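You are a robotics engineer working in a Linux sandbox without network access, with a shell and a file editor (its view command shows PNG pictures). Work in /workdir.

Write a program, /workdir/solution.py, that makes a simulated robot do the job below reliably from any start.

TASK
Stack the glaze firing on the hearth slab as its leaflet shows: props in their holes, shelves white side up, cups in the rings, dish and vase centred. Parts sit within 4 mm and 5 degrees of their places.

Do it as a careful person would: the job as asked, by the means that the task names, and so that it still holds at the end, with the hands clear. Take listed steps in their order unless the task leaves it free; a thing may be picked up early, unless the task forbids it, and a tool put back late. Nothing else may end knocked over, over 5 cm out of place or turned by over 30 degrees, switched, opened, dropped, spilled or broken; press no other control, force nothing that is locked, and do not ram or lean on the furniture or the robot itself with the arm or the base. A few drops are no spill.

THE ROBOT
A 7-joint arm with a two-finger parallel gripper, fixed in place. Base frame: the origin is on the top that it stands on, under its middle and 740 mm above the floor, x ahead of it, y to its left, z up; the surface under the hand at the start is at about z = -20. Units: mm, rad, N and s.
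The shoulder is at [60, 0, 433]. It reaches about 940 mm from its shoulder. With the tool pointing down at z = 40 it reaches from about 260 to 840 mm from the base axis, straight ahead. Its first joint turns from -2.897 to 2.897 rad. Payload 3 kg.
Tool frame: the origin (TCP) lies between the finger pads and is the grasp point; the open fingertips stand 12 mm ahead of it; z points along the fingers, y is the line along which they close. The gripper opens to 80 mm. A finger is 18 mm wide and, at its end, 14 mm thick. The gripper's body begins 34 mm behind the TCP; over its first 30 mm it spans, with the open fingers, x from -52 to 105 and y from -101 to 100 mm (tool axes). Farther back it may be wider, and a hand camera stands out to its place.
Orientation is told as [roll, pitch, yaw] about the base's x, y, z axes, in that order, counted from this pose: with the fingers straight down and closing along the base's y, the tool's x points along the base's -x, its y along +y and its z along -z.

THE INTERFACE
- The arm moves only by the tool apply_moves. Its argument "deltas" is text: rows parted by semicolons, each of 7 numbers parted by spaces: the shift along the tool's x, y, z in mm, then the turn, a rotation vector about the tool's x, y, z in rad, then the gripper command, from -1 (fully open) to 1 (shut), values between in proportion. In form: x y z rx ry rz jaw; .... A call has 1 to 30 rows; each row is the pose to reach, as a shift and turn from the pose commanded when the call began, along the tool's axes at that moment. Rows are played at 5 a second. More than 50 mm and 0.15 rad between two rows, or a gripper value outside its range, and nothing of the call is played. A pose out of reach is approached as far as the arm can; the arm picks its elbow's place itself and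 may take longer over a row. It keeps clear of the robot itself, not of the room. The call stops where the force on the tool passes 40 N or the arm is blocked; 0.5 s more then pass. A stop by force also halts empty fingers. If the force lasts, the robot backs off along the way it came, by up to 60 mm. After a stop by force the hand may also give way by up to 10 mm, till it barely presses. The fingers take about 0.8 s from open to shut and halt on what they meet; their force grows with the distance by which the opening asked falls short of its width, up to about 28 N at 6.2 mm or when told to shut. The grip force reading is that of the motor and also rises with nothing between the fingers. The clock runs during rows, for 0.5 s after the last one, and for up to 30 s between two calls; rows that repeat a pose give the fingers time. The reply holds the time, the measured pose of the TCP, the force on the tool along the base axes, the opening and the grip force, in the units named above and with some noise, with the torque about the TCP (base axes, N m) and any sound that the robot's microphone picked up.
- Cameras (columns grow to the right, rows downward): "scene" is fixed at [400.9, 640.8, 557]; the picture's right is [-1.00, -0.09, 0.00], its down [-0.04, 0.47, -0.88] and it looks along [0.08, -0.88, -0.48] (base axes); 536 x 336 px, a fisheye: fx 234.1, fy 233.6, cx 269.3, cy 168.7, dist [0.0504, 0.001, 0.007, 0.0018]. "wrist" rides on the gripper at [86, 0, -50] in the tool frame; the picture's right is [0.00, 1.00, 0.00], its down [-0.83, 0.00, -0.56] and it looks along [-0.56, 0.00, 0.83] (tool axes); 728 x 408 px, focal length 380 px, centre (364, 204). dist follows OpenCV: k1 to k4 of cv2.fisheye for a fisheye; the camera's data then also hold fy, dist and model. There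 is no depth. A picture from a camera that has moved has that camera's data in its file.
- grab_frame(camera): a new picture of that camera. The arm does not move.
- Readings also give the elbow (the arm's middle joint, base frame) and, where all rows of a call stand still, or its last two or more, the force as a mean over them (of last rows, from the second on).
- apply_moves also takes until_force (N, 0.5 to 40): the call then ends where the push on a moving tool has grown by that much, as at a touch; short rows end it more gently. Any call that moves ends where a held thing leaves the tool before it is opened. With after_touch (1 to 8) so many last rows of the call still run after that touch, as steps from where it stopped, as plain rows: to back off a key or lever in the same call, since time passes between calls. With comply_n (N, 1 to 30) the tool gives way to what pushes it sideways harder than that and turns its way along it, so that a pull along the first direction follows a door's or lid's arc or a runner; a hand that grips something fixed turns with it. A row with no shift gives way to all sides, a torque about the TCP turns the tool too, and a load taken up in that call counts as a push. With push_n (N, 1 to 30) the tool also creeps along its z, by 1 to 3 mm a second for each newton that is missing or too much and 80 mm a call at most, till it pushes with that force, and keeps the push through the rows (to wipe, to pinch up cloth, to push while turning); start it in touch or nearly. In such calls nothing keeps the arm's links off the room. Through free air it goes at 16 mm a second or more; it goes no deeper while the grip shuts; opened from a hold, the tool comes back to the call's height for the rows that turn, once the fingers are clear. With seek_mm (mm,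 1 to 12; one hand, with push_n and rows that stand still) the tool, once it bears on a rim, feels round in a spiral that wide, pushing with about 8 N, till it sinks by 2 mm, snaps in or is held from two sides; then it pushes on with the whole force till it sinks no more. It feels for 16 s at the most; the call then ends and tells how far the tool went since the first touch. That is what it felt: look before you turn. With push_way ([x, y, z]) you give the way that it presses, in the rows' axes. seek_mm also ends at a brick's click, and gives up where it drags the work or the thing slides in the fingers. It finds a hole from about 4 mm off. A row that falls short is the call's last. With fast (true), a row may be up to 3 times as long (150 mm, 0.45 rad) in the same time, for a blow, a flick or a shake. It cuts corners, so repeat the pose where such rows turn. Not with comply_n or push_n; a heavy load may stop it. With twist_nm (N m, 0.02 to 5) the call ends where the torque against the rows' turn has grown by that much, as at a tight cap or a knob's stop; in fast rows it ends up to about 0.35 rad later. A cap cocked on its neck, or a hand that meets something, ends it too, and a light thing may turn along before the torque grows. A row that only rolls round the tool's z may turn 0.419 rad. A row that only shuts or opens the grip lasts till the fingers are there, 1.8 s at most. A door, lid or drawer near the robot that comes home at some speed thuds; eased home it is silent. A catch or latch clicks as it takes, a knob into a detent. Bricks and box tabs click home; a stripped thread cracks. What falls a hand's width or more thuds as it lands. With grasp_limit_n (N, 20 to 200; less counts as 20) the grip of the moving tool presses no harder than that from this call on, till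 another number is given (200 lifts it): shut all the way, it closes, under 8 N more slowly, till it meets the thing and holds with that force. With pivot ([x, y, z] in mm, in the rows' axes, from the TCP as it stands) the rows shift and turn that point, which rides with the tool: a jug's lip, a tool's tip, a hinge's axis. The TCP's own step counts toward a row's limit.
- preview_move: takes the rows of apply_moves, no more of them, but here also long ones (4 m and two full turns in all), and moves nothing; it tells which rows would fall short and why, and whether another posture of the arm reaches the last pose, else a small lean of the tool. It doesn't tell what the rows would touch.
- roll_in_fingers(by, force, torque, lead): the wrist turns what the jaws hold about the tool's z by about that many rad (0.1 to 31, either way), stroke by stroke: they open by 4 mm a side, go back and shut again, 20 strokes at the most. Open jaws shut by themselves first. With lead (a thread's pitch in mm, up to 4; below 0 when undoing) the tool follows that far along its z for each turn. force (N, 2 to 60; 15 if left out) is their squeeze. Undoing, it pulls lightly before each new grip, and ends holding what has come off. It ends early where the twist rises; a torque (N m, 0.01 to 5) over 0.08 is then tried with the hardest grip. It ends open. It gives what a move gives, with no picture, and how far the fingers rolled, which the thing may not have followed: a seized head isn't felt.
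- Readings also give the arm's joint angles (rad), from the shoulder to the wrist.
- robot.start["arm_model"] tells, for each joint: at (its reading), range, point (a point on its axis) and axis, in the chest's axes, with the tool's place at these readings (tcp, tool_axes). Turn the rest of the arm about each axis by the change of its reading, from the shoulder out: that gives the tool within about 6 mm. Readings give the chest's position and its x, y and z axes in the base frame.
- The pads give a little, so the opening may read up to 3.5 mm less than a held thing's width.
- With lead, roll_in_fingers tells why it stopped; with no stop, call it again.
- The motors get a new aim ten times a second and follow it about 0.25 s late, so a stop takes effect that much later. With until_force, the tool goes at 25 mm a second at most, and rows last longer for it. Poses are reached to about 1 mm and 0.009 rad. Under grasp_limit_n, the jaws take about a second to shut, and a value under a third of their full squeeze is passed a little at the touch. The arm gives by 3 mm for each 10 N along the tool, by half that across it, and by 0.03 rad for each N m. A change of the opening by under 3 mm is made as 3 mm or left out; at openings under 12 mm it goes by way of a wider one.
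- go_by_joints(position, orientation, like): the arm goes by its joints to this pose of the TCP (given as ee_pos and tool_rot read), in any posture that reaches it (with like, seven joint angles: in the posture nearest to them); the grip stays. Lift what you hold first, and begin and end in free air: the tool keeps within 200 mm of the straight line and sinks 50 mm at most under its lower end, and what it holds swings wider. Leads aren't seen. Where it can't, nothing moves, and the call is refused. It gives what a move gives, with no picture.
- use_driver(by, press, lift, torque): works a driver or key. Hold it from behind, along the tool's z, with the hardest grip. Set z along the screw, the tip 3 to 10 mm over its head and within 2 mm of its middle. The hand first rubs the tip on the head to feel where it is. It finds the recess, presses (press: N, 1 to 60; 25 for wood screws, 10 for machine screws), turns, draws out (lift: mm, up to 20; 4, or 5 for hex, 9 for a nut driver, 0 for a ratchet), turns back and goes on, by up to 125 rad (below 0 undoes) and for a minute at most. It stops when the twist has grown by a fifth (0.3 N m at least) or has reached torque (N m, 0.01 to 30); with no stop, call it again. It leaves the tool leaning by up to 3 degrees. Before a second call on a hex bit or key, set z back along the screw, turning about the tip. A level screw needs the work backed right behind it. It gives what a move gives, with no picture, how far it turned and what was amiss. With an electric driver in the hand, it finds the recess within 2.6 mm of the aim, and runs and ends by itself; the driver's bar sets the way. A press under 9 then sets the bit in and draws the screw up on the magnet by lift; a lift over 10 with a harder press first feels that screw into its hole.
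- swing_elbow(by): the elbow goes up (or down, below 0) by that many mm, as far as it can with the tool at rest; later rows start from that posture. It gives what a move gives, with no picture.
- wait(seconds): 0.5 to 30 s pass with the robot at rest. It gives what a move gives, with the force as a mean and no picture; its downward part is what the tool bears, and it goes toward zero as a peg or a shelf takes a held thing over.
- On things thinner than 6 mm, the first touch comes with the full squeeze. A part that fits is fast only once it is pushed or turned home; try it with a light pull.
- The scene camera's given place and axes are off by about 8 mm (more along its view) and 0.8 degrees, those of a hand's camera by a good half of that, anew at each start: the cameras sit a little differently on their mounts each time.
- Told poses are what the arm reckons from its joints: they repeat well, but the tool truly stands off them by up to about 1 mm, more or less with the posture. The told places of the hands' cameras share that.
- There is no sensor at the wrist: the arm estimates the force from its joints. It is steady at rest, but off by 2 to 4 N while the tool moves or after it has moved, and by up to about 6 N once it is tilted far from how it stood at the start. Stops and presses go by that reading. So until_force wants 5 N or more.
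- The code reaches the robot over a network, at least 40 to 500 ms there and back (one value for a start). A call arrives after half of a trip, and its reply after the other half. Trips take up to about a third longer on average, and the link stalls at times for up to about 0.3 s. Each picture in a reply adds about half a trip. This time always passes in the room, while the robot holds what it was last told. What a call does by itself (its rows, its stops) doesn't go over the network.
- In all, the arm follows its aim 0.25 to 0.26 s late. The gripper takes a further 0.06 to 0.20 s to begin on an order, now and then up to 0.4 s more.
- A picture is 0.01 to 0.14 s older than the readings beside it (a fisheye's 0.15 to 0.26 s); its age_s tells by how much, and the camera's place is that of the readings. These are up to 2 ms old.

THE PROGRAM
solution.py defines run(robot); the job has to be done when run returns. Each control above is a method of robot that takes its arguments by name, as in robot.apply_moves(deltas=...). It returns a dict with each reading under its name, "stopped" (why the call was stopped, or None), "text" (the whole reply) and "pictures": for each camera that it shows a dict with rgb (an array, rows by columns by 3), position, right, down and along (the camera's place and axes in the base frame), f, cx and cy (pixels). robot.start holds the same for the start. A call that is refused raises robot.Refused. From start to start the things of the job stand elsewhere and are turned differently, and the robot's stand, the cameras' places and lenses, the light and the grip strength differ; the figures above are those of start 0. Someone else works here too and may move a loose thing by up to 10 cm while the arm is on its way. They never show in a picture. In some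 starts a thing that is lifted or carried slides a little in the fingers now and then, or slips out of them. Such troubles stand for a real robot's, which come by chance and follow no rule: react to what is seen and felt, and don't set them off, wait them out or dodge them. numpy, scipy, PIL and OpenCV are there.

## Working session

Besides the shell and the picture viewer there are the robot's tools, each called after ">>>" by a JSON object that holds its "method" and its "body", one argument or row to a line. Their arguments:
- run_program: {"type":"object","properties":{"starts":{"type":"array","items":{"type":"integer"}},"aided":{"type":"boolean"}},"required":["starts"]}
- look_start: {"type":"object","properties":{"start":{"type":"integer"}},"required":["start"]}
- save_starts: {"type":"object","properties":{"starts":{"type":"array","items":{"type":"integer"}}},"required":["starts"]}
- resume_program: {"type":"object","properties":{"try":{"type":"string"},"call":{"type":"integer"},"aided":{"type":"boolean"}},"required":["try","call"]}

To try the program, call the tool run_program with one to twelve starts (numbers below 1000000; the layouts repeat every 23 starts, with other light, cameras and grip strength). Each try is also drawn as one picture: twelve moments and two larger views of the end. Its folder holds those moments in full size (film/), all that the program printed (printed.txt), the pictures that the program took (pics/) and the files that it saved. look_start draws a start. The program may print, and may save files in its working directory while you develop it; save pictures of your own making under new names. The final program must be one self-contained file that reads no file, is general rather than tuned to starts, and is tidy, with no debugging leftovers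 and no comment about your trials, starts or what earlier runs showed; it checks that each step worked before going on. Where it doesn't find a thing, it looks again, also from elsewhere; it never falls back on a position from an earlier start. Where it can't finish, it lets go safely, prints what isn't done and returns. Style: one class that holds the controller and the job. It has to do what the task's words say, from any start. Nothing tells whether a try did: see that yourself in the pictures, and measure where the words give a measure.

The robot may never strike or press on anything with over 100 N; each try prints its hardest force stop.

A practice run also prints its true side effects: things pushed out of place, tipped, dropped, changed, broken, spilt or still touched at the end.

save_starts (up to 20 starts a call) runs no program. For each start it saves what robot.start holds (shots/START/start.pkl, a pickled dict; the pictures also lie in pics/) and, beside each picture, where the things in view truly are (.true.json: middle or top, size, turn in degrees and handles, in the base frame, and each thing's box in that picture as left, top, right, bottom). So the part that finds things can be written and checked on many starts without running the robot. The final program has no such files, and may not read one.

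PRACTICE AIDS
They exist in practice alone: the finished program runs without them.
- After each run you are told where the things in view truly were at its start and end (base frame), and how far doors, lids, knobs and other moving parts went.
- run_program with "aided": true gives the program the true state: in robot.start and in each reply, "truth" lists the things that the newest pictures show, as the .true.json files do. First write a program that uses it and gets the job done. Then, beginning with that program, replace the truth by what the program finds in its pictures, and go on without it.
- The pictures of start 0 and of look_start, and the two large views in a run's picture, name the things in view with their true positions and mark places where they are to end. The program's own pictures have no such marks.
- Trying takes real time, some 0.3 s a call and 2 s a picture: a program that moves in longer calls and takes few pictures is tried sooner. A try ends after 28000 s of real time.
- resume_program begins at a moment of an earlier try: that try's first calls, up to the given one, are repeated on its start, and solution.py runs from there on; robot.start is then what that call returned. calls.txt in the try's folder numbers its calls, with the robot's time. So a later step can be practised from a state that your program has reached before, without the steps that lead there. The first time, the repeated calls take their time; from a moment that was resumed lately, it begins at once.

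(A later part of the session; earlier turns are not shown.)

```bash
cd /workdir; sed -n 1,290p src/p4_ctrl.py
```

```text
# ---------------------------------------------------------------- the controller and the job

# The leaflet's steps: the kind of part, its tier, the places on that tier and their height over the slab.
CENTRE = np.zeros((1, 3))
LEAFLET = [("tall", 0, HOLES, 35.0), ("cup", 0, RINGS, 20.5), ("shelf", 0, CENTRE, 75.0),
           ("short", 1, HOLES, 102.5), ("dish", 1, CENTRE, 95.0), ("shelf", 1, CENTRE, 130.0),
           ("vase", 2, CENTRE, 176.0)]

# Views in the board's frame: a target, the way to look, the distance and the axis that lies across the picture.
SLAB_VIEWS = [((0, 0, 17), (-0.6, -0.2, -1), 260, 1), ((0, 0, 17), (0, -0.6, -1), 220, 0),
              ((0, 0, 17), (0.6, 0, -1), 240, 1), ((0, 0, 17), (0, 0.5, -1), 200, 0)]
BENCH_VIEWS = ([((x, 45, 0), (0, 0.3, -1), 360, 0) for x in (-340, -120, 100, 370)]
               + [((340, -80, 0), (-0.3, 0, -1), 330, 1), ((230, 30, 0), (0.7, 0, -1), 320, 1)]
               + [((x, -115, 0), (0, 0.1, -1), 360, 0) for x in (340, 130, -100, -330)]
               + [((x, -35, 0), (0, -0.35, -1), 360, 0) for x in (-330, -100, 130, 340)])
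NOOK_VIEWS = ([((400, y, 0), (-0.35, 0, -1), 330, 1) for y in (-100, 100)]
              + [((x, 110, 0), (0.45, 0, -1), 330, 1) for x in (260, 60, -140, -340)]
              + [((x, -40, 0), (-0.5, 0, -1), 380, 1) for x in (-400, -200, 0, 200)])
SAFE_Z, PARTS_TOP, SEATED, MOVES, SETBACKS = 350.0, 85.0, 2.4, 40, 14
FOLLOWED = 0.6  # the share of the stack's offset that a part follows, so that the pegs' play does not add up


def name_of(thing):
    return thing.kind + " prop" * (thing.kind in PROPS)


class Setback(Exception):
    """A step did not work; the job goes on after a fresh look at the spot named."""

    def __init__(self, why, spot=None):
        super().__init__(why)
        self.spot = spot


class Stuck(Exception):
    """The job cannot go on."""


class KilnStacker:
    def __init__(self, robot):
        self.robot = robot
        self.opening, self.load, self.held_width, self.hung = 80.0, None, 0.0, UP
        self.board = self.slab = self.reference = None
        self.mount = np.zeros(7)
        self.parts = []
        self.steps = [Record(kind=kind, tier=tier, spot=spot, height=height, part=None)
                      for kind, tier, spots, height in LEAFLET for spot in spots]
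        self.note(robot.start)

    # ------------------------------------------------------------ what is known

    def note(self, reply):
        self.q = np.array(reply["joint angles"], float)
        self.tool = body("tool", reply["ee_pos"], Rotation.from_euler("xyz", reply["tool_rot"]).as_matrix() @ TOOL_DOWN)
        self.width, self.stopped = reply["gripper_width"], reply.get("stopped")

    def placed(self):
        return [step.part for step in self.steps if step.part]

    def fixed(self):
        return furniture(self.board, self.slab) + self.placed()

    def obstacles(self, but=None):
        return [thing for thing in self.fixed() + self.parts if thing is not but]

    def cover(self):
        return hand_balls(self.width, self.load)

    def ceiling(self):
        """The space in which loose parts may stand."""
        return block(self.board, [-480, -260, -60], [500, 180, PARTS_TOP])

    def support(self, tier):
        return ([self.slab] + [step.part for step in self.steps if step.kind == "shelf"])[tier]

    def goal_of(self, step):
        support = self.support(step.tier) or self.slab
        R = rot(2, np.arctan2(support.R[1, 0], support.R[0, 0]))
        return body(step.kind, [*(support.pos + R @ step.spot)[:2], SLAB_Z + step.height], R)

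    def open_steps(self):
        """The places of the first of the leaflet's steps that is not done."""
        undone = [step for step in self.steps if not step.part]
        return [step for step in undone if (step.kind, step.tier) == (undone[0].kind, undone[0].tier)]

    def top_steps(self):
        """The steps that are done and not covered by a shelf."""
        done = [step for step in self.steps if step.part]
        covered = [step.tier for step in done if step.kind == "shelf"]
        return [step for step in done if step.tier not in covered or (step.kind, step.tier) == ("shelf", covered[-1])]

    def missing(self):
        known = [part.kind for part in self.placed() + self.parts]
        return {kind: count - known.count(kind) for kind, count in COUNTS.items() if count > known.count(kind)}

    # ------------------------------------------------------------ moving

    def moved(self, reply):
        """Takes in a motion's reply, and tells of a load that has left the fingers."""
        self.note(reply)
        if self.load and self.width < self.held_width - 6:
            name, self.load = name_of(self.load), None
            raise Setback(f"the {name} slipped out of the fingers", self.tool.pos * [1, 1, 0])

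    def play(self, rows, **options):
        """Plays rows of a pose and an opening."""
        text = []
        for pose, opening in rows:
            step = relative(self.tool, pose)
            text.append(" ".join(f"{value:.4f}" for value in (*step.pos, *turn_of(step.R), 1 - opening / 40)))
        self.opening = rows[-1][1]
        self.moved(self.robot.apply_moves(deltas=";".join(text), **options))

    def glide(self, *poses, step=20.0, **options):
        """Moves the tool through poses along straight lines; False if it was stopped."""
        rows, last = [], self.tool
        for pose in poses:
            twist = turn_of(last.R.T @ pose.R)
            count = int(max(norm(pose.pos - last.pos) / step, norm(twist) / 0.08)) + 1
            rows += [(body("tool", last.pos + share * (pose.pos - last.pos), last.R @ turn(share * twist)),
                      self.opening) for share in np.linspace(0, 1, count + 1)[1:]]
            last = pose
        for first in range(0, len(rows), 30):
            self.play(rows[first:first + 30], **options)
            if self.stopped:
                return False
        return True

    def set_fingers(self, *openings):
        self.play([(self.tool, float(np.clip(opening, 0, 80))) for opening in openings])

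    def swing(self, goal, depth=0):
        """One straight motion of the joints, in halves where the arm would not go it at once."""
        tools = tool_at(np.linspace(self.q, goal, 9))
        straight = np.linspace(tools.pos[0], tools.pos[-1], 9)
        if norm(tools.pos - straight).max() < 120 and tools.pos[:, 2].min() > straight[:, 2].min() - 35:
            try:
                orientation = Rotation.from_matrix(tools.R[-1] @ TOOL_DOWN).as_euler("xyz")
                self.moved(self.robot.go_by_joints(position=tools.pos[-1].tolist(), orientation=orientation.tolist(),
                                                   like=goal.tolist()))
                return not self.stopped and np.abs(self.q - goal).max() < 0.35
            except self.robot.Refused:
                if depth > 2:
                    return self.glide(*[body("tool", p, R) for p, R in zip(tools.pos[1:], tools.R[1:])])
        return self.swing((self.q + goal) / 2, depth + 1) and self.swing(goal, depth + 1)

    def travel(self, goal):
        """Goes to a posture, clear of all that is known and with a load over the board; False if it doesn't."""
        if np.abs(goal - self.q).max() < 0.02:
            return True
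        task = self.q, goal, self.cover(), self.obstacles(), self.ceiling()
        way = (self.load and route(*task, block(self.board, [-370, -130, -60], [370, 130, 2000]))) or route(*task)
        return way is not None and all(self.swing(q) for q in way)

    def rise(self):
        """Lifts the hand over the parts, if that is free."""
        up = shifted(self.tool, np.linspace(0, 1, 6)[:, None] * np.clip(220 - self.tool.pos[2], 0, 120) * UP)
        room = gap(up.pos, up.R, self.cover(), self.obstacles())
        if room.min() >= min(room[0] - 1, 8) and norm(up.pos[-1] - up.pos[0]) > 5:
            self.glide(body("tool", up.pos[-1], up.R), until_force=15)

    # ------------------------------------------------------------ looking

    def picture(self, told=None):
        if told is None:
            self.moved(self.robot.wait(seconds=0.5))
            told = self.robot.grab_frame(camera="wrist")["pictures"]["wrist"]
        return develop(Record(rgb=told["rgb"], tool=body("tool", self.tool.pos, told_axes(told)), width=self.width,
                              f=told["f"], centre=np.array([told["cx"], told["cy"]]) - 0.5))

    def look_from(self, spots):
        """Pictures of places, each given in the board's frame by a target, a direction and a distance."""
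        if self.opening < 75:
            self.set_fingers(80)
        views = []
        for target, direction, reach, wide in spots:
            options = viewpoints(to_world(self.board, target), self.board.R @ direction, reach,
                                 None if wide is None else self.board.R[:, wide], self.q, self.cover(),
                                 self.obstacles() + [self.ceiling()])
            if any(self.travel(q) for q in options[:3]):
                views.append(self.picture())
        return views

    def look_round(self, spot, reach=290):
        """Pictures of a spot from three sides."""
        directions = 0.5 * heading(np.arctan2(spot[1], spot[0]) + np.radians([-85, 0, 85])) - UP
        return self.look_from([(to_local(self.board, spot), d @ self.board.R, reach, None) for d in directions])

    def find_slab(self):
        """Looks round from a safe height till the slab shows."""
        found = spot_slab(self.picture(self.robot.start["pictures"]["wrist"]), self.mount)
        self.glide(shifted(self.tool, max(SAFE_Z - self.tool.pos[2], 0) * UP), step=40)
        first = last = np.arctan2(self.tool.pos[1], self.tool.pos[0])
        yaw = 0.0
        for radius, aside in itertools.product((400, 520), np.radians([0, 35, -35, 70, -70, 110, -110])):
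            if found:
                break
            bearing = np.clip(first + aside, -1.6, 2.4)
            shares = np.linspace(0, 1, int(abs(bearing - last) / 0.3) + 2)[1:]
            self.glide(*[body("tool", radius * heading(last + share * (bearing - last)) + SAFE_Z * UP,
                              rot(2, yaw + share * (bearing - yaw)) @ TOOL_DOWN) for share in shares], step=45)
            last = yaw = bearing
            found = spot_slab(self.picture(), self.mount)
        if not found:
            raise Stuck("the hearth slab is nowhere in sight")
        self.slab, self.board = found, body("board", found.pos * [1, 1, 0], found.R)

    def calibrate(self):
        """Measures the camera's mount on the slab; gives the pictures taken, which show the whole bench."""
        for enough in (0.9, 0.8, 0.7):
            self.parts = racked_shelves(self.board)
            close = self.look_from(SLAB_VIEWS)
            rough = rough_calibration(self.slab, close, self.mount)
            self.slab, self.board = rough.thing, body("board", rough.thing.pos * [1, 1, 0], rough.thing.R)
            views = self.look_from(BENCH_VIEWS)
            fine = fit(rough.thing, close + views, rough.mount, self.parts, (10, 10, 0.05, 0.001, 0.001, 0.03),
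                       (6, 4, 2.5, 1.5, 1), mount_slack=(8, 8, 10, 0.012, 0.012, 0.012, 2))
            if fine.share > 0.5:
                self.mount = fine.mount
            if fine.share > enough:
                self.slab, self.parts = fine.thing, []
                self.board = body("board", self.slab.pos * [1, 1, 0], self.slab.R)
                self.reference = slab_shade(close + views, self.mount, self.fixed())
                return views
        raise Stuck("the camera could not be calibrated on the slab")

    def match(self, thing, views, slack):
        """A known thing's fit to pictures, within a slack about its known pose."""
        others = [other for other in self.obstacles(thing)
                  if thing is not self.slab or other.kind != "block" or other.name != "slab"]
        others += [carried(views[0].tool, self.load)] if self.load else []
        return fit(thing, views, self.mount, others, slack, (4, 2.5, 1.5))

    def stands(self, thing, views):
        """Whether pictures show a known thing in its known place; None if they show too little of it."""
        views = close_to(thing, views)
        rise = 2 if thing.kind == "shelf" and len(views) > 1 else 0.2
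        result = self.match(thing, views, (2, 2, rise, 0.015, 0.015, 0.02))
        return None if result.count < 40 else bool(result.share > 0.55 and in_place(result.thing, thing))

    def aligned(self, view):
        """A picture with its place corrected by the slab, where that shows."""
        result = self.match(self.slab, [view], (2, 2, 0.1, 0.0005, 0.0005, 0.002))
        if result.count < 18 or result.share < 0.8 or not close_to(self.slab, [view]):
            return view
        return Record(**{**vars(view), "tool": shifted(view.tool, self.slab.pos - result.thing.pos)})

    def check_slab(self, views):
        """Follows the slab, if it has been shifted."""
        if self.stands(self.slab, views) is not False:
            return
        guesses = [self.slab, *filter(None, (spot_slab(view, self.mount) for view in views))]
        others = self.placed() + self.parts
        result = max((fit(guess, views, self.mount, others, (8, 8, 0.05, 0.001, 0.001, 0.06), (12, 8, 4, 2.5, 1.5))
                      for guess in guesses), key=lambda entry: entry.met.sum())
        if result.count > 60 and result.share > 0.65:
            self.slab = result.thing

    def remeasure(self, part, views):
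        """A part as pictures show it now: as it was if they agree or show too little of it, None if it has gone."""
        if part.sure and self.stands(part, views) is not False:
            return part
        others, views = self.obstacles(part), close_to(part, views)
        if part.kind == "shelf":
            result = refind_shelf(part, views, self.mount, others)
        else:
            result = best_fit([part], views, self.mount, others, part.kind)
        if result.count < 40:
            return doubted(part)
        if result.share < 0.55:
            return None
        return measured(result, others) if len(result.edges) > 1 else doubted(part)

    def take_stock(self, views):
        """Brings what is known of the slab, the stack and the loose parts up to date with new pictures."""
        self.check_slab(views)
        views = [self.aligned(view) for view in views]
        for step in self.top_steps():
            if step.part and self.stands(step.part, views) is False:
                for other in self.steps:
                    if other.part and (other is step or (step.kind == "shelf" and other.tier > step.tier)):
                        self.parts.append(doubted(other.part))
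                        other.part = None
        for part in list(self.parts):
            now = self.remeasure(part, views)
            self.parts = [other for other in self.parts if other is not part] + ([now] if now else [])
        if "shelf" in self.missing():
            self.parts += find_shelves(views, self.mount, self.obstacles(), self.reference, self.board,
                                       self.missing()["shelf"])
```

```bash
cd /workdir; sed -n 291,551p src/p4_ctrl.py
```

```text
        if set(self.missing()) - {"shelf"}:
            self.parts += find_parts(views, self.mount, self.obstacles(), self.reference,
                                     search_places(self.board, self.obstacles()), self.missing())
        for step in self.steps:
            if not step.part and self.support(step.tier):
                step.part = next((part for part in self.parts if part.sure and in_place(part, self.goal_of(step))),
                                 None)
                self.parts = [part for part in self.parts if part is not step.part]

    def search(self, views):
        """Takes stock, and looks again from elsewhere for parts that are missing or were poorly seen."""
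        self.take_stock(views)
        for spots in (NOOK_VIEWS, BENCH_VIEWS) if len(views) > 6 else (BENCH_VIEWS, NOOK_VIEWS):
            if self.missing():
                self.take_stock(self.look_from(spots))
        for spot in [part.pos for part in self.parts if not part.sure]:
            if any(not part.sure and norm(part.pos - spot) < 20 for part in self.parts):
                self.take_stock(self.look_round(spot))

    # ------------------------------------------------------------ handling

    def sighted_shift(self, part):
        """How far a part that is about to be taken lies from where it is expected; None if it isn't there."""
        result = self.match(part, [self.picture()], (1, 1, 0.1, 0.005, 0.005, 0.005))
        shift = result.thing.pos - part.pos
        if result.count < 15:
            return np.zeros(3)
        return shift if result.share > 0.45 and norm(shift) < 4 else None

    def take(self, move):
        """Grasps a part and lifts it off its place."""
        stand, part, name = move.take, move.part, name_of(move.part)
        self.set_fingers(stand.opening)
        if not self.travel(stand.q_back):
            raise Setback(f"the arm did not get to the {name}", part.pos)
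        shift = self.sighted_shift(part)
        if shift is None:
            raise Setback(f"the {name} is not where it was", part.pos)
        tool = shifted(stand.tool, shift * (part.kind != "shelf"))
        if not self.glide(backed(tool, STAND_OFF - 10), tool, step=6, until_force=14):
            trouble = f"the hand met something on its way to the {name}"
        elif self.sighted_shift(part) is None:
            trouble = f"the {name} is not between the fingers"
        else:
            slowly = np.arange(stand.opening - 4, move.grip.width, -4) if stand.opening > move.grip.width + 30 else []
            self.set_fingers(*slowly, 0)
            trouble = None if -5 < self.width - move.grip.width < 3 else f"the fingers did not close well on the {name}"
        if trouble:
            self.set_fingers(stand.opening)
            self.glide(backed(tool, STAND_OFF))
            raise Setback(trouble, part.pos)
        self.parts = [other for other in self.parts if other is not part]
        self.load = relative(self.tool, shifted(stand.part, tool.pos - stand.tool.pos))
        self.load.pos[1] = 0.0  # the fingers centre what they close on
        self.held_width, self.hung = self.width, -self.tool.R[2]
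        self.glide(shifted(tool, 0.2 * stand.lift), step=4)
        self.glide(shifted(tool, stand.lift), step=14)

    def check_load(self, view):
        """Measures how the load sits in the fingers, where it may have slid."""
        seen = carried(view.tool, self.load), view, self.mount, self.obstacles()
        if self.load.kind == "shelf":
            self.load = relative(view.tool, fit_held_shelf(*seen, self.hung))
        else:
            self.load = relative(view.tool, fit_held(*seen, (self.hung, -view.tool.R[2])))

    def stack_shift(self, view, spot):
        """How far a spot on top of the stack seems to lie off its known place; None if the stack isn't there."""
        things = [step.part for step in self.top_steps() if step.kind in ("shelf", *PROPS)]
        things += [] if any(thing.kind == "shelf" for thing in things) else [self.slab]
        fits = [(thing, self.match(thing, [view], (1, 1, 0.2, 0.001, 0.001, 0.008))) for thing in things]
        fits = [(thing, result) for thing, result in fits if result.count >= 15]
        if sum(result.count for _, result in fits) > 80 and max(result.share for _, result in fits) < 0.35:
            return None
        total, weights = np.zeros(3), 10.0
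        for thing, result in fits:
            shift = to_world(result.thing, to_local(thing, spot)) - spot
            weight = result.met.sum() * (result.share > 0.6) * (norm(shift) < 3.5)
            total, weights = total + weight * shift, weights + weight
        return total * [1, 1, 0] / weights

    def touch_down(self, tool, way):
        """Lowers the load from just above till it touches; gives how far short of the tool's pose that was."""
        self.glide(shifted(tool, 7 * way), shifted(tool, -1.5 * way), step=1.5, until_force=8)
        return (self.tool.pos - tool.pos) @ way

    def feel_for_hole(self, tool, early):
        """Sets a prop down at spots along the way it may have slid, till its peg sinks; False if it never does."""
        along, best = unit(np.cross(tool.R[:, 1], UP)), tool
        for offset in (4.5, -4.5, 9, -9):
            self.glide(shifted(self.tool, 5 * UP), step=5)
            spot = shifted(tool, offset * along + max(early - 6, 0) * UP)
            self.glide(shifted(spot, 10 * UP), step=5, until_force=10)
            height = self.touch_down(spot, UP) + max(early - 6, 0)
            if height < max(SEATED, early - 2.8):
                return True
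            if height > early + 2.8:
                self.glide(shifted(self.tool, 5 * UP), shifted(best, (height + 5) * UP), step=5)
                return self.touch_down(shifted(best, early * UP), UP) < 1.5
        return False

    def lower(self, stand, onto_stack):
        """Brings the load down on its place, by sight and then by touch; tells what kept it from there, or None."""
        if not self.travel(stand.q_up):
            return "way"
        way = unit(stand.lift)
        for high in (True, False):
            view = self.picture()
            self.check_load(view)
            shift = self.stack_shift(view, stand.part.pos) if onto_stack else np.zeros(3)
            tool = carried(shifted(stand.part, 0 if shift is None else FOLLOWED * shift), inverse(self.load, "tool"))
            if shift is None:
                trouble = "stack"
            elif norm(tool.pos - stand.tool.pos) > 7 or norm(turn_of(tool.R @ stand.tool.R.T)) > 0.1:
                trouble = "grip"
            elif high:
                free = self.glide(shifted(tool, 0.8 * stand.lift), shifted(tool, 10 * way), step=6, until_force=12)
                trouble = None if free else "touch"
            else:
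                early = self.touch_down(tool, way)
                pegged = onto_stack and self.load.kind in PROPS
                seated = (early < SEATED or self.feel_for_hole(tool, early)) if pegged else early < 7
                trouble = None if seated else "touch"
            if trouble:
                sunk = max((stand.tool.pos + stand.lift - self.tool.pos) @ way, 0)
                self.glide(shifted(self.tool, sunk * way), step=10)
                return trouble
        return None

    def release(self, opening):
        """Opens the fingers, slowly where the load sinks with them, and backs away."""
        steps = np.arange(self.width + 3.5, opening - 2, 3.5) if self.load.kind == "shelf" else []
        self.load = None
        self.set_fingers(*steps, opening)
        tool = self.tool
        self.glide(backed(tool, 20), step=8)
        self.glide(backed(tool, STAND_OFF))

    def stand_for(self, place):
        """How to set the load down at a place, as it now sits in the fingers."""
        grip = Record(tool=inverse(self.load, "tool"), width=self.held_width)
        return plan_put(place, grip, self.q, self.obstacles())

    def put(self, move, onto_stack):
        """Sets the load at its goal; where that fails, somewhere from where it can be taken anew."""
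        stand, goal = move.put, move.goal
        for _ in range(4):
            trouble = self.lower(stand, onto_stack)
            if not trouble:
                return self.release(stand.opening)
            stand = trouble != "stack" and self.stand_for(goal)
            if not stand:
                break
        if goal.kind == "shelf":
            askew = [body("shelf", goal.pos + PEG * UP, rot(2, angle * DEG) @ goal.R) for angle in (7, -7, 14, -14)]
            places = askew * (trouble != "stack") + [move.part]
        else:
            places = [move.part, *itertools.chain(*resting_places(goal.kind, self.board, self.obstacles()))]
        for place in places:
            stand = self.stand_for(place)
            if stand and not self.lower(stand, False):
                self.release(stand.opening)
                self.parts.append(doubted(place))
                raise Setback(f"the {name_of(goal)} would not go to its place", goal.pos)
        raise Stuck(f"there is no way to set the {name_of(goal)} down")

    def push(self, stroke):
        """Shoves a part out of a place where no grip gets at it."""
        self.set_fingers(stroke.opening)
        if self.travel(stroke.q_back) and self.sighted_shift(stroke.part) is not None:
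            if self.glide(backed(stroke.tool, STAND_OFF - 10), stroke.tool, step=6, until_force=10):
                self.glide(shifted(stroke.tool, stroke.lift), step=4, until_force=7)
                self.glide(stroke.tool, step=8)
            self.glide(backed(stroke.tool, STAND_OFF))
        raise Setback(f"the {name_of(stroke.part)} had to be pushed out", stroke.part.pos + stroke.lift)

    def confirm(self, step):
        """Whether one picture shows a part in its place, and its neighbours still in theirs."""
        views = [self.aligned(self.picture())]
        return self.stands(step.part, views) and all(self.stands(other.part, views) is not False
                                                     for other in self.top_steps() if other is not step)

    def let_go(self):
        """Lowers what the hand still holds till it touches, and leaves it there."""
        self.glide(shifted(self.tool, -300 * UP), step=5, until_force=8)
        self.release(self.width + 20)

    # ------------------------------------------------------------ the job

    def inspect_stack(self):
        top = max([SLAB_Z] + [part.pos[2] for part in self.placed()])
        self.search(self.look_round(np.r_[self.slab.pos[:2], top], 270))

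    def early_move(self):
        """Before the stack is begun, a move that brings a part out from where the stack would box it in."""
        for part in self.parts if not self.placed() else []:
            before = itertools.takewhile(lambda step: step.kind != part.kind, self.steps)
            stack = [self.goal_of(step) for step in before]
            if part.kind != "shelf" and stack and norm((part.pos - self.slab.pos)[:2]) < 230:
                if boxed_in(part, self.q, self.fixed() + stack + racked_shelves(self.board)[:1], 9):
                    move = plan_detour(part, [], self.board, self.q, self.obstacles(part))
                    if move:
                        return move
        return None

    def advance(self):
        """Makes one move toward the next of the leaflet's steps."""
        steps = self.open_steps()
        goals = [self.goal_of(step) for step in steps]
        scene = self.parts, self.fixed(), self.board, self.q
        move = self.early_move() or choose_move(goals, *scene) or make_room(goals, *scene)
        if not move:
            stroke = choose_push(goals, self.parts, self.fixed(), self.q)
            if stroke:
                self.push(stroke)
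            spot = next((part.pos for part in self.parts if part.kind == steps[0].kind), None)
            raise Setback(f"there is no way to bring a {name_of(steps[0])} to its place", spot)
        step = next((step for step, goal in zip(steps, goals) if goal is move.goal), None)
        self.take(move)
        self.put(move, step is not None)
        part = doubted(move.goal)
        if not step:
            self.parts.append(part)
            return self.search(self.look_round(part.pos))
        step.part = part
        following = self.open_steps()
        if part.kind == "shelf" or not following or following[0].kind == "shelf" or not self.confirm(step):
            self.inspect_stack()

    def stack(self):
        self.find_slab()
        self.search(self.calibrate())
        setbacks, doubt = 0, None
        for _ in range(MOVES):
            try:
                if doubt:
                    self.rise()
                    self.search(self.look_from(BENCH_VIEWS) if doubt.spot is None else self.look_round(doubt.spot, 320))
                    doubt = None
                if not self.open_steps():
                    return
                self.advance()
            except Setback as setback:
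                print(f"Looking again: {setback}.")
                setbacks, doubt = setbacks + 1, setback
                if setbacks > SETBACKS:
                    break
        raise Stuck("too many tries went wrong")

    def run(self):
        try:
            self.stack()
            print("The firing is stacked.")
        except (Stuck, self.robot.Refused) as reason:
            undone = [name_of(step) for step in self.steps if not step.part]
            print(f"Stopped: {reason}. Not in place: {', '.join(undone)}.")
            with contextlib.suppress(Setback, self.robot.Refused):
                if self.load:
                    self.let_go()
```

```bash
cd /workdir; cat src/p2b_find.py
```

```text
# ---------------------------------------------------------------- finding the parts

# Mixtures for the parts' shades, less the slab's: a weight, then three means and three spreads.
SHADES = {
    "vase": [(0.8, 0.04, -0.13, -0.3, 0.08, 0.025, 0.25), (0.2, 0.23, -0.08, -0.75, 0.1, 0.05, 0.4)],
    "dish": [(0.5, -0.05, 0.14, -0.8, 0.06, 0.025, 0.3), (0.5, 0.0, 0.08, -0.45, 0.1, 0.035, 0.3)],
    "cup": [(0.35, -0.58, -0.03, -1.2, 0.08, 0.02, 0.3), (0.25, -0.43, -0.04, -0.2, 0.07, 0.015, 0.25),
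            (0.4, -0.2, -0.04, -0.5, 0.16, 0.025, 0.35)],
    "prop": [(0.3, -0.08, -0.04, -0.75, 0.06, 0.016, 0.3), (0.7, -0.22, -0.056, -0.33, 0.04, 0.014, 0.25)],
}
SURFACES = {"slab": (0, 0, 0), "board": (0.27, 0.031, -0.275), "holder": (0.567, -0.004, -0.66)}
FAMILIES = {"vase": ("vase",), "dish": ("dish",), "cup": ("cup",), "prop": PROPS}
SHADE_BINS = np.array([0.035, 0.014, 0.2])


def shades(view):
    """Red over blue, green over both, and lightness, as logarithms, at half a picture's size."""
    rgb = cv2.GaussianBlur(view.rgb.astype(np.float32), (0, 0), 0.8)
    logs = np.log(cv2.resize(rgb, None, fx=0.5, fy=0.5, interpolation=cv2.INTER_AREA) + 2)
    return logs @ np.array([[1, 0, -1], [-0.5, 1, -0.5], [1 / 3, 1 / 3, 1 / 3]], np.float32).T


def expectation(view, mount, things, grow=0.0):
    """The halved camera of a picture, and for each of its pixels the depth and index of the thing there."""
    camera = camera_of(view, mount)
    camera.f, camera.centre = camera.f / 2, (camera.centre - 0.5) / 2
    rows, columns = np.indices(np.array(view.rgb.shape[:2]) // 2)
    rays = np.dstack([columns - camera.centre[0], rows - camera.centre[1], np.full(rows.shape, camera.f)]) / camera.f
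    depth, which = first_hit(camera.pos, (rays @ camera.R.T).astype(np.float32), things + fingers(view), grow)
    return camera, np.minimum(depth, 3000).astype(np.float32), which


def slab_shade(views, mount, blocks):
    """The slab's shade in this light, as told by the lightest surface that is not overexposed."""
    names = np.array([thing.name for thing in blocks + fingers(views[0])] + ["nothing"])
    shown = np.array([names[expectation(view, mount, blocks)[2]] for view in views])
    clipped = np.array([view.rgb[::2, ::2].max(2) > 250 for view in views])
    name = next((name for name in SURFACES if clipped[shown == name].mean() < 0.15), "holder")
    return np.median(np.array([shades(view) for view in views])[shown == name], 0) - SURFACES[name]


def evidence(view, mount, things, reference):
    """For each pixel, how much more it is like a part of each family than like what lies behind (-1 to 1)."""
    camera, depth, which = expectation(view, mount, things, 2.0)
    shade = shades(view) - reference
    cells = tuple(np.clip(shade / SHADE_BINS + [32, 24, 15], 0, [63, 47, 19]).astype(int).transpose(2, 0, 1))
    usual = np.full(which.shape, 0.3)
    for index in np.unique(which):
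        region = which == index
        counts = np.zeros((64, 48, 20))
        np.add.at(counts, tuple(cell[region] for cell in cells), 1 / (region.sum() + 300) / SHADE_BINS.prod())
        about = ndimage.maximum_filter(region, 3)
        usual[about] = np.maximum(usual, ndimage.gaussian_filter(counts, 0.6)[cells])[about]
    maps = {}
    for family, mixture in SHADES.items():
        like = sum(weight * np.exp(-0.5 * norm((shade - rest[:3]) / rest[3:]) ** 2) / np.prod(rest[3:]) / 15.7
                   for weight, *rest in mixture)
        maps[family] = np.clip(np.log(like / usual + 1e-9) / 1.5 + 0.3, -1, 1).astype(np.float32)
    return Record(view=view, camera=camera, depth=depth, maps=maps)


def votes(sight, image, points):
    """An image's values where points show in it; 0 for those that are hidden."""
    local = to_local(sight.camera, points)
    pixels = local[..., :2] / np.maximum(local[..., 2:], 15) * sight.camera.f + sight.camera.centre
    shown = in_frame(sight.camera, pixels, 0) & (local[..., 2] > 15)
    return sample(image, pixels) * (shown & (local[..., 2] < sample(sight.depth, pixels) + 3))


@functools.lru_cache(None)
def facets(kind):
    """Points on a round part's outside, their normals scaled by the area they stand for, and which are coloured."""
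    half = HALF[kind] - PEG * (kind in PROPS)
    heights = np.linspace(-half, half, int(half / 5) + 2)
    radii = radius_at(kind, heights * 0.999)
    profile = np.vstack([(0, -half), np.c_[radii, heights], (radii[-1] * 0.6, half), (0, half)])
    middles, sides = (profile[1:] + profile[:-1]) / 2, np.diff(profile, axis=0)
    out = heading((np.arange(10) + np.arange(len(middles))[:, None] * 0.38) * 36 * DEG)
    points = (middles[:, None, :1] * out + middles[:, None, 1:] * UP).reshape(-1, 3)
    normals = (sides[:, None, 1:] * out - sides[:, None, :1] * UP) * middles[:, None, :1] * np.pi / 5
    return points, normals.reshape(-1, 3), (points[:, 2] > BARE_FOOT - half) | (kind in PROPS)


def backing(kind, pos, axes, sights, solids):
    """For many poses of a part, the evidence within its silhouettes (mm2), less a price for sinking into things."""
    x = unit(np.cross([0.01, 0.02, 1.0], axes))
    R = np.stack([x, np.cross(axes, x), axes], 1)
    points, normals, coloured = facets(kind)
    points, normals, total = points @ R + pos[:, None], normals @ R, 0
    for sight in sights:
        area = np.maximum(normals @ unit(sight.camera.pos - pos)[..., None], 0)[..., 0]
        vote = votes(sight, sight.maps["prop" if kind in PROPS else kind], points)
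        total = total + (vote * area) @ np.where(coloured, 1, 0.1)
    sunk = np.min([distance(solid, points[:, ::3]).min(1) for solid in solids], 0)
    return total - 60 * len(sights) * np.maximum(-1 - sunk, 0)


def search_poses(kind, seed, sights, solids):
    """The best backed poses about a point: one that stands upright, and free ones that differ in their axes."""
    ticks = np.arange(-21, 22, 3.0)
    pos = seed + np.stack(np.broadcast_arrays(ticks, ticks[:, None], 0), -1).reshape(-1, 3)
    pos[:, 2] = ground(pos, solids) + HALF[kind]
    scores = backing(kind, pos, np.tile(UP, (len(pos), 1)), sights, solids)
    standing = body(kind, pos[scores.argmax()], np.eye(3), score=1.15 * scores.max())

    random, around = np.random.default_rng(0), heading(np.arange(12) * 30 * DEG)
    axes = np.vstack([UP, -UP, unit(around[::2] + UP), around[:6 if kind in PROPS else 12]])
    pos = np.tile(seed, (len(axes), 1))
    rounds = (10, 30, 20), (7, 16, 20), (5, 16, 8), (4, 24, 6), (3, 24, 4), (2, 24, 4), (1.2, 24, 4)
    for spread, draws, kept in rounds:
        noise = random.normal(0, spread, (len(pos), draws, 7)) * np.linspace(0, 1, draws)[:, None] ** 0.5
        pos = (pos[:, None] + 0.7 * noise[..., :3] + noise[..., 6:] * axes[:, None] * HALF[kind] / 25).reshape(-1, 3)
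        axes = unit(axes[:, None] + noise[..., 3:6] * min(1 / 35, 0.15 / spread)).reshape(-1, 3)
        scores = backing(kind, pos, axes, sights, solids)
        leaders = scores.reshape(-1, draws).argmax(1) + np.arange(0, len(pos), draws)
        leaders = leaders[np.argsort(-scores[leaders])]
        alike = axes[leaders] @ axes[leaders].T
        alike = np.abs(alike) if kind in PROPS else alike
        leaders = leaders[~np.tril(alike > (0.95 if spread < 6 else 2), -1).any(1)][:kept]
        pos, axes, scores = pos[leaders], axes[leaders], scores[leaders]
    return [standing] + [body(kind, p, frame_along(axis), score=score) for p, axis, score in zip(pos, axes, scores)]


def ground(points, solids):
    """The height of the highest level top under each point."""
    height = np.full(points.shape[:-1], TABLE_Z)
    for solid in solids:
        if solid.kind in ("block", "shelf") and solid.R[2, 2] > 0.99:
            top = solid.pos[2] + (SHELF_HALF if solid.kind == "shelf" else solid.half[2])
            under = (distance(solid, points * [1, 1, 0] + (top - 1) * UP) < 0) & (top < points[..., 2] + 15)
            height = np.where(under, np.maximum(height, top), height)
    return height


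def upright(part, solids):
    """A part that nearly stands upright on one of the solids, set exactly so; else the part as it is."""
    axis = part.R[:, 2] * (np.sign(part.R[2, 2]) if part.kind in PROPS else 1)
    above = part.pos[2] - ground(part.pos, solids) - HALF[part.kind]
    for sunk in (0, PEG)[:1 + (part.kind in PROPS)]:
        if tilt_of(axis) < 5 * DEG and abs(above + sunk) < (2 if part.kind in PROPS else 4):
            return body(part.kind, part.pos - (above + sunk) * UP, np.eye(3))
    return part


def pin_down(rough, views, mount, others):
    """Fits a round part to its edges from a rough pose, free to shift and to tilt."""
    result = Record(thing=rough)
    for reaches in ((6, 4, 3), (3, 2, 1.5)):
        result = fit(result.thing, views, mount, others, (5, 5, 5, 0.12, 0.12, 0.001), reaches, result.thing)
        if result.share < 0.3:
            break
    return result


def variants(part, kinds):
    """Poses that a middling fit may have been mistaken for: a prop of the other length, and shaken ones."""
    for kind, end in itertools.product(set(kinds) - {part.kind}, (1, -1)):
        yield body(kind, part.pos + end * (HALF[kind] - HALF[part.kind]) * part.R[:, 2], part.R)
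    for shake in np.random.default_rng(0).normal(0, 3, (4, 6)):
        yield body(part.kind, part.pos + shake[:3], turn(shake[3:] / 25) @ part.R)


def best_fit(guesses, views, mount, others, *kinds):
    """The best fit from rough poses and then from its variants; it stops at one that meets nearly all its edges."""
    def improve(result, poses):
        for rough in poses:
            if result.share < 0.8:
                result = max(result, pin_down(rough, views, mount, others), key=lambda entry: entry.share)
        return result

    result = improve(Record(share=-1, count=0), guesses)
    return improve(result, variants(result.thing, kinds)) if result.share > 0.35 else result


def measured(result, solids):
    """The part of a fit, marked as sure where several pictures agree on it well."""
    part = result.thing if result.thing.kind == "shelf" else upright(result.thing, solids)
    return body(part.kind, part.pos, part.R, share=result.share,
                sure=len(result.edges) > 1 and result.count > 120 and result.share > 0.7)


def doubted(part):
    return body(part.kind, part.pos, part.R, sure=False)


def close_to(thing, views):
    return [view for view in views if norm(to_world(view.tool, CAMERA_AT) - thing.pos) < 480]


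def search_places(board, things):
    """A grid of the points at which a loose part may be."""
    xs, ys = np.arange(-470, 520, 7.0), np.arange(-250, 180, 7.0)
    plan = to_world(board, np.stack(np.broadcast_arrays(xs, ys[:, None], 200.0), -1))
    floor = plan * [1, 1, 0] + ground(plan, things)[..., None] * UP
    return (floor[:, :, None] + np.arange(12, 64, 10)[:, None] * UP).reshape(len(ys), -1, 3)


def find_parts(views, mount, scenery, reference, places, wanted):
    """Looks about the given points for so many parts of each kind, and gives those that it finds."""
    sights = [evidence(view, mount, scenery, reference) for view in views]
    found = []
    for family, kinds in FAMILIES.items():
        open_places, failures = np.ones(places.shape[:2], bool), 0
        while failures < 4 and any(sum(part.kind == kind and part.share > 0.75 for part in found) < wanted.get(kind, 0)
                                   for kind in kinds):
            blur = 3 if family == "prop" else 5
            tally = open_places * sum(votes(sight, cv2.GaussianBlur(sight.maps[family], (0, 0), blur), places)
                                      for sight in sights)
            if tally.max() < 0.3:
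                break
            peak = places.reshape(-1, 3)[tally.argmax()]
            weights = np.maximum(tally - 0.6 * tally.max(), 0) * (norm(places - peak) < 32)
            seed = np.tensordot(weights, places) / weights.sum()
            open_places &= norm(places - peak) > 18
            near = [sight for sight in sights if in_frame(sight.camera, project(sight.camera, seed), -20)]
            solids = [thing for thing in scenery + found if distance(thing, seed) < 90]
            guesses = sorted((pose for kind in kinds for pose in search_poses(kind, seed, near, solids)),
                             key=lambda pose: -pose.score)
            guesses = [pose for pose in guesses[:5] if pose.score > max(0.5 * guesses[0].score, 400)]
            result = best_fit(guesses, [sight.view for sight in near], mount, scenery + found, *kinds)
            if result.share < 0.55 or result.count < 60 or any(distance(part, result.thing.pos) < 5 for part in found):
                failures += 1
                continue
            part = measured(result, solids)
            found.append(part)
            for sight in near:
                covered = expectation(sight.view, mount, [part], 2.0)[2] == 0
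                for image in sight.maps.values():
                    image[covered] = np.minimum(image[covered], 0) * 0.3
    found.sort(key=lambda part: -part.share)
    return [part for kind, count in wanted.items() for part in [p for p in found if p.kind == kind][:count]]


def racked_shelves(board):
    return [carried(board, body("shelf", [RACK_X, y, 71.3], rot(0, RACK_TILT) @ rot(2, -90 * DEG))) for y in RACK_YS]


def fit_shelf(guesses, views, mount, others):
    fits = [fit(guess, views, mount, others, (4, 4, 4, 0.03, 0.03, 0.03), reaches, guess)
            for guess in guesses for reaches in ((3, 2, 1.5), (7, 4, 2.5, 1.5))]
    return max(fits, key=lambda result: result.share)


def refind_shelf(shelf, views, mount, others):
    """A shelf's fit about where it was last known, or else some way off within its plane."""
    result = fit_shelf([shelf], views, mount, others)
    for shift in np.vstack([np.zeros(3), *(far * heading(np.arange(6) * 60 * DEG) for far in (15, 35))]):
        if result.share < (0.7 if shift.any() else 0.88):
            guess = shifted(shelf, shelf.R @ shift)
            wide = fit(guess, views, mount, others, (15, 15, 2, 0.02, 0.02, 0.15), (25, 16, 10, 6, 4, 2.5, 1.5), guess)
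            result = max(result, wide, key=lambda entry: entry.share)
    return result


def whiteness(shelf, views, mount, others, reference):
    """How much whiter a shelf's top face looks than the slab, and its other face browner; 0 if neither shows."""
    votes_cast = [0.0]
    for view, side in itertools.product(views, (1, -1)):
        camera = camera_of(view, mount)
        points = to_world(shelf, np.vstack([circle(side * SHELF_HALF * UP, r, 12)[0] for r in (25, 50)]))
        seen = in_sight(view, camera, points, others)
        if side * unit(to_local(shelf, camera.pos))[2] > 0.2 and seen.sum() > 5:
            warmth = np.median(sample(shades(view), project(camera, points[None, seen]) / 2)[..., 0]) - reference[0]
            votes_cast.append(side * (0.08 - warmth))
    return np.mean(votes_cast)


def find_shelves(views, mount, scenery, reference, board, wanted):
    """Looks for shelves in the racks, either way round and anywhere along them."""
    found, racked = [], racked_shelves(board)
    for shelf in racked:
        if len(found) == wanted or any(t.kind == "shelf" and norm(t.pos - shelf.pos) < 40 for t in scenery):
            continue
        others = scenery + [other for other in racked if other is not shelf and wanted > 1]
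        if whiteness(shelf, views, mount, others, reference) < 0:
            shelf = body("shelf", shelf.pos, shelf.R @ rot(0, np.pi))
        turns = [body("shelf", shelf.pos, shelf.R @ rot(2, angle)) for angle in (0, np.pi / 3)]
        for shifts in ([0], [10, -10, 20, -20, 30, -30, 40, -40]):
            result = fit_shelf([shifted(pose, shift * board.R[:, 0]) for pose in turns for shift in shifts],
                               views, mount, others)
            if result.share > 0.65 and result.count > 100:
                found.append(measured(result, []))
                break
    return found


def fit_held(load, view, mount, others, downs):
    """A held round part's fit. It can only have slid along the pads, most likely one of the ways given, and turned."""
    def attempt(shift, angle=0.0, slack=(3, 0.5, 3, 0.003, 0.01, 0.003)):
        start = carried(view.tool, carried(body("change", shift, rot(1, angle)), relative(view.tool, load)))
        result = fit(start, [view], mount, others, slack, (3, 2, 1.2), body("frame", start.pos, view.tool.R))
        unlikely = 0.5 * abs(angle) + 0.005 * norm(result.thing.pos - load.pos)
        result.merit = (result.share - unlikely) * (result.count >= 15)
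        return result

    best = unmoved = attempt(np.zeros(3))
    if unmoved.share < 0.88:
        best = max((attempt(slide * unit(down * [1, 0, 1])) for down in downs for slide in (6, 10, 14)),
                   key=lambda result: result.merit)
    if max(best.share, unmoved.share) < 0.7:
        best = max((attempt([x, 0, z], angle, (3, 0.5, 3, 0.003, 0.06, 0.003)) for x in (0, 5, -5, 10, -10)
                    for z in (0, 5, -5, 10) for angle in (0, 0.15, -0.15)), key=lambda result: result.merit)
    best = best if best.merit > unmoved.merit + 0.08 else unmoved
    moved = norm(best.thing.pos - load.pos) > 6 or pose_error(best.thing, load)[1] > 5 * DEG
    return best.thing if moved and best.merit > 0.72 else load


def fit_held_shelf(shelf, view, mount, others, down):
    """A held shelf's fit to its edge, whose width tells its distance. It slides the way that it hung, and turns."""
    down = unit(down * [1, 0, 1] + 0.2 * UP)
    pinch = carried(view.tool, body("frame", np.zeros(3), rot(1, np.arctan2(down[0], down[2]))))
    fits = [fit(carried(pinch, carried(body("change", slide * UP, rot(1, angle)), relative(pinch, shelf))), [view],
                mount, others, (2, 0.5, 8, 0.01, 0.1, 0.01), (*wide, 0.8, 0.4, 0.4), pinch)
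            for slide in (0, 6, 12, 18) for angle in (0, 0.15, -0.15) for wide in ((), (4, 2.5, 1.5))]
    best = max(fits, key=lambda result: result.share - 0.012 * norm(result.thing.pos - shelf.pos))
    trusted = best.count > 40 and best.share > (0.9 if norm(best.thing.pos - shelf.pos) < 6 else 0.75)
    return best.thing if trusted else shelf


def pose_error(thing, goal):
    """How far a thing is from a pose, and the angle by which it is turned in a way that shows."""
    if thing.kind in ("shelf", "slab"):
        angle = min(norm(turn_of(thing.R @ rot(2, k * 120 * DEG) @ goal.R.T)) for k in range(3))
    else:
        along = thing.R[:, 2] @ goal.R[:, 2]
        angle = np.arccos(np.clip(abs(along) if thing.kind in PROPS else along, -1, 1))
    return norm(thing.pos - goal.pos), angle


def in_place(part, goal):
    """Whether a part lies at a pose, well within the job's limits; a shelf that rides on a peg does not."""
    if part.kind != goal.kind:
        return False
    shift, angle = pose_error(part, goal)
    off = relative(goal, part)
    rides = part.kind == "shelf" and (abs(off.pos[2]) > 1.1 or tilt_of(off.R[:, 2]) > 1.1 * DEG)
    return shift < 3 and angle < 4 * DEG and not rides
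```

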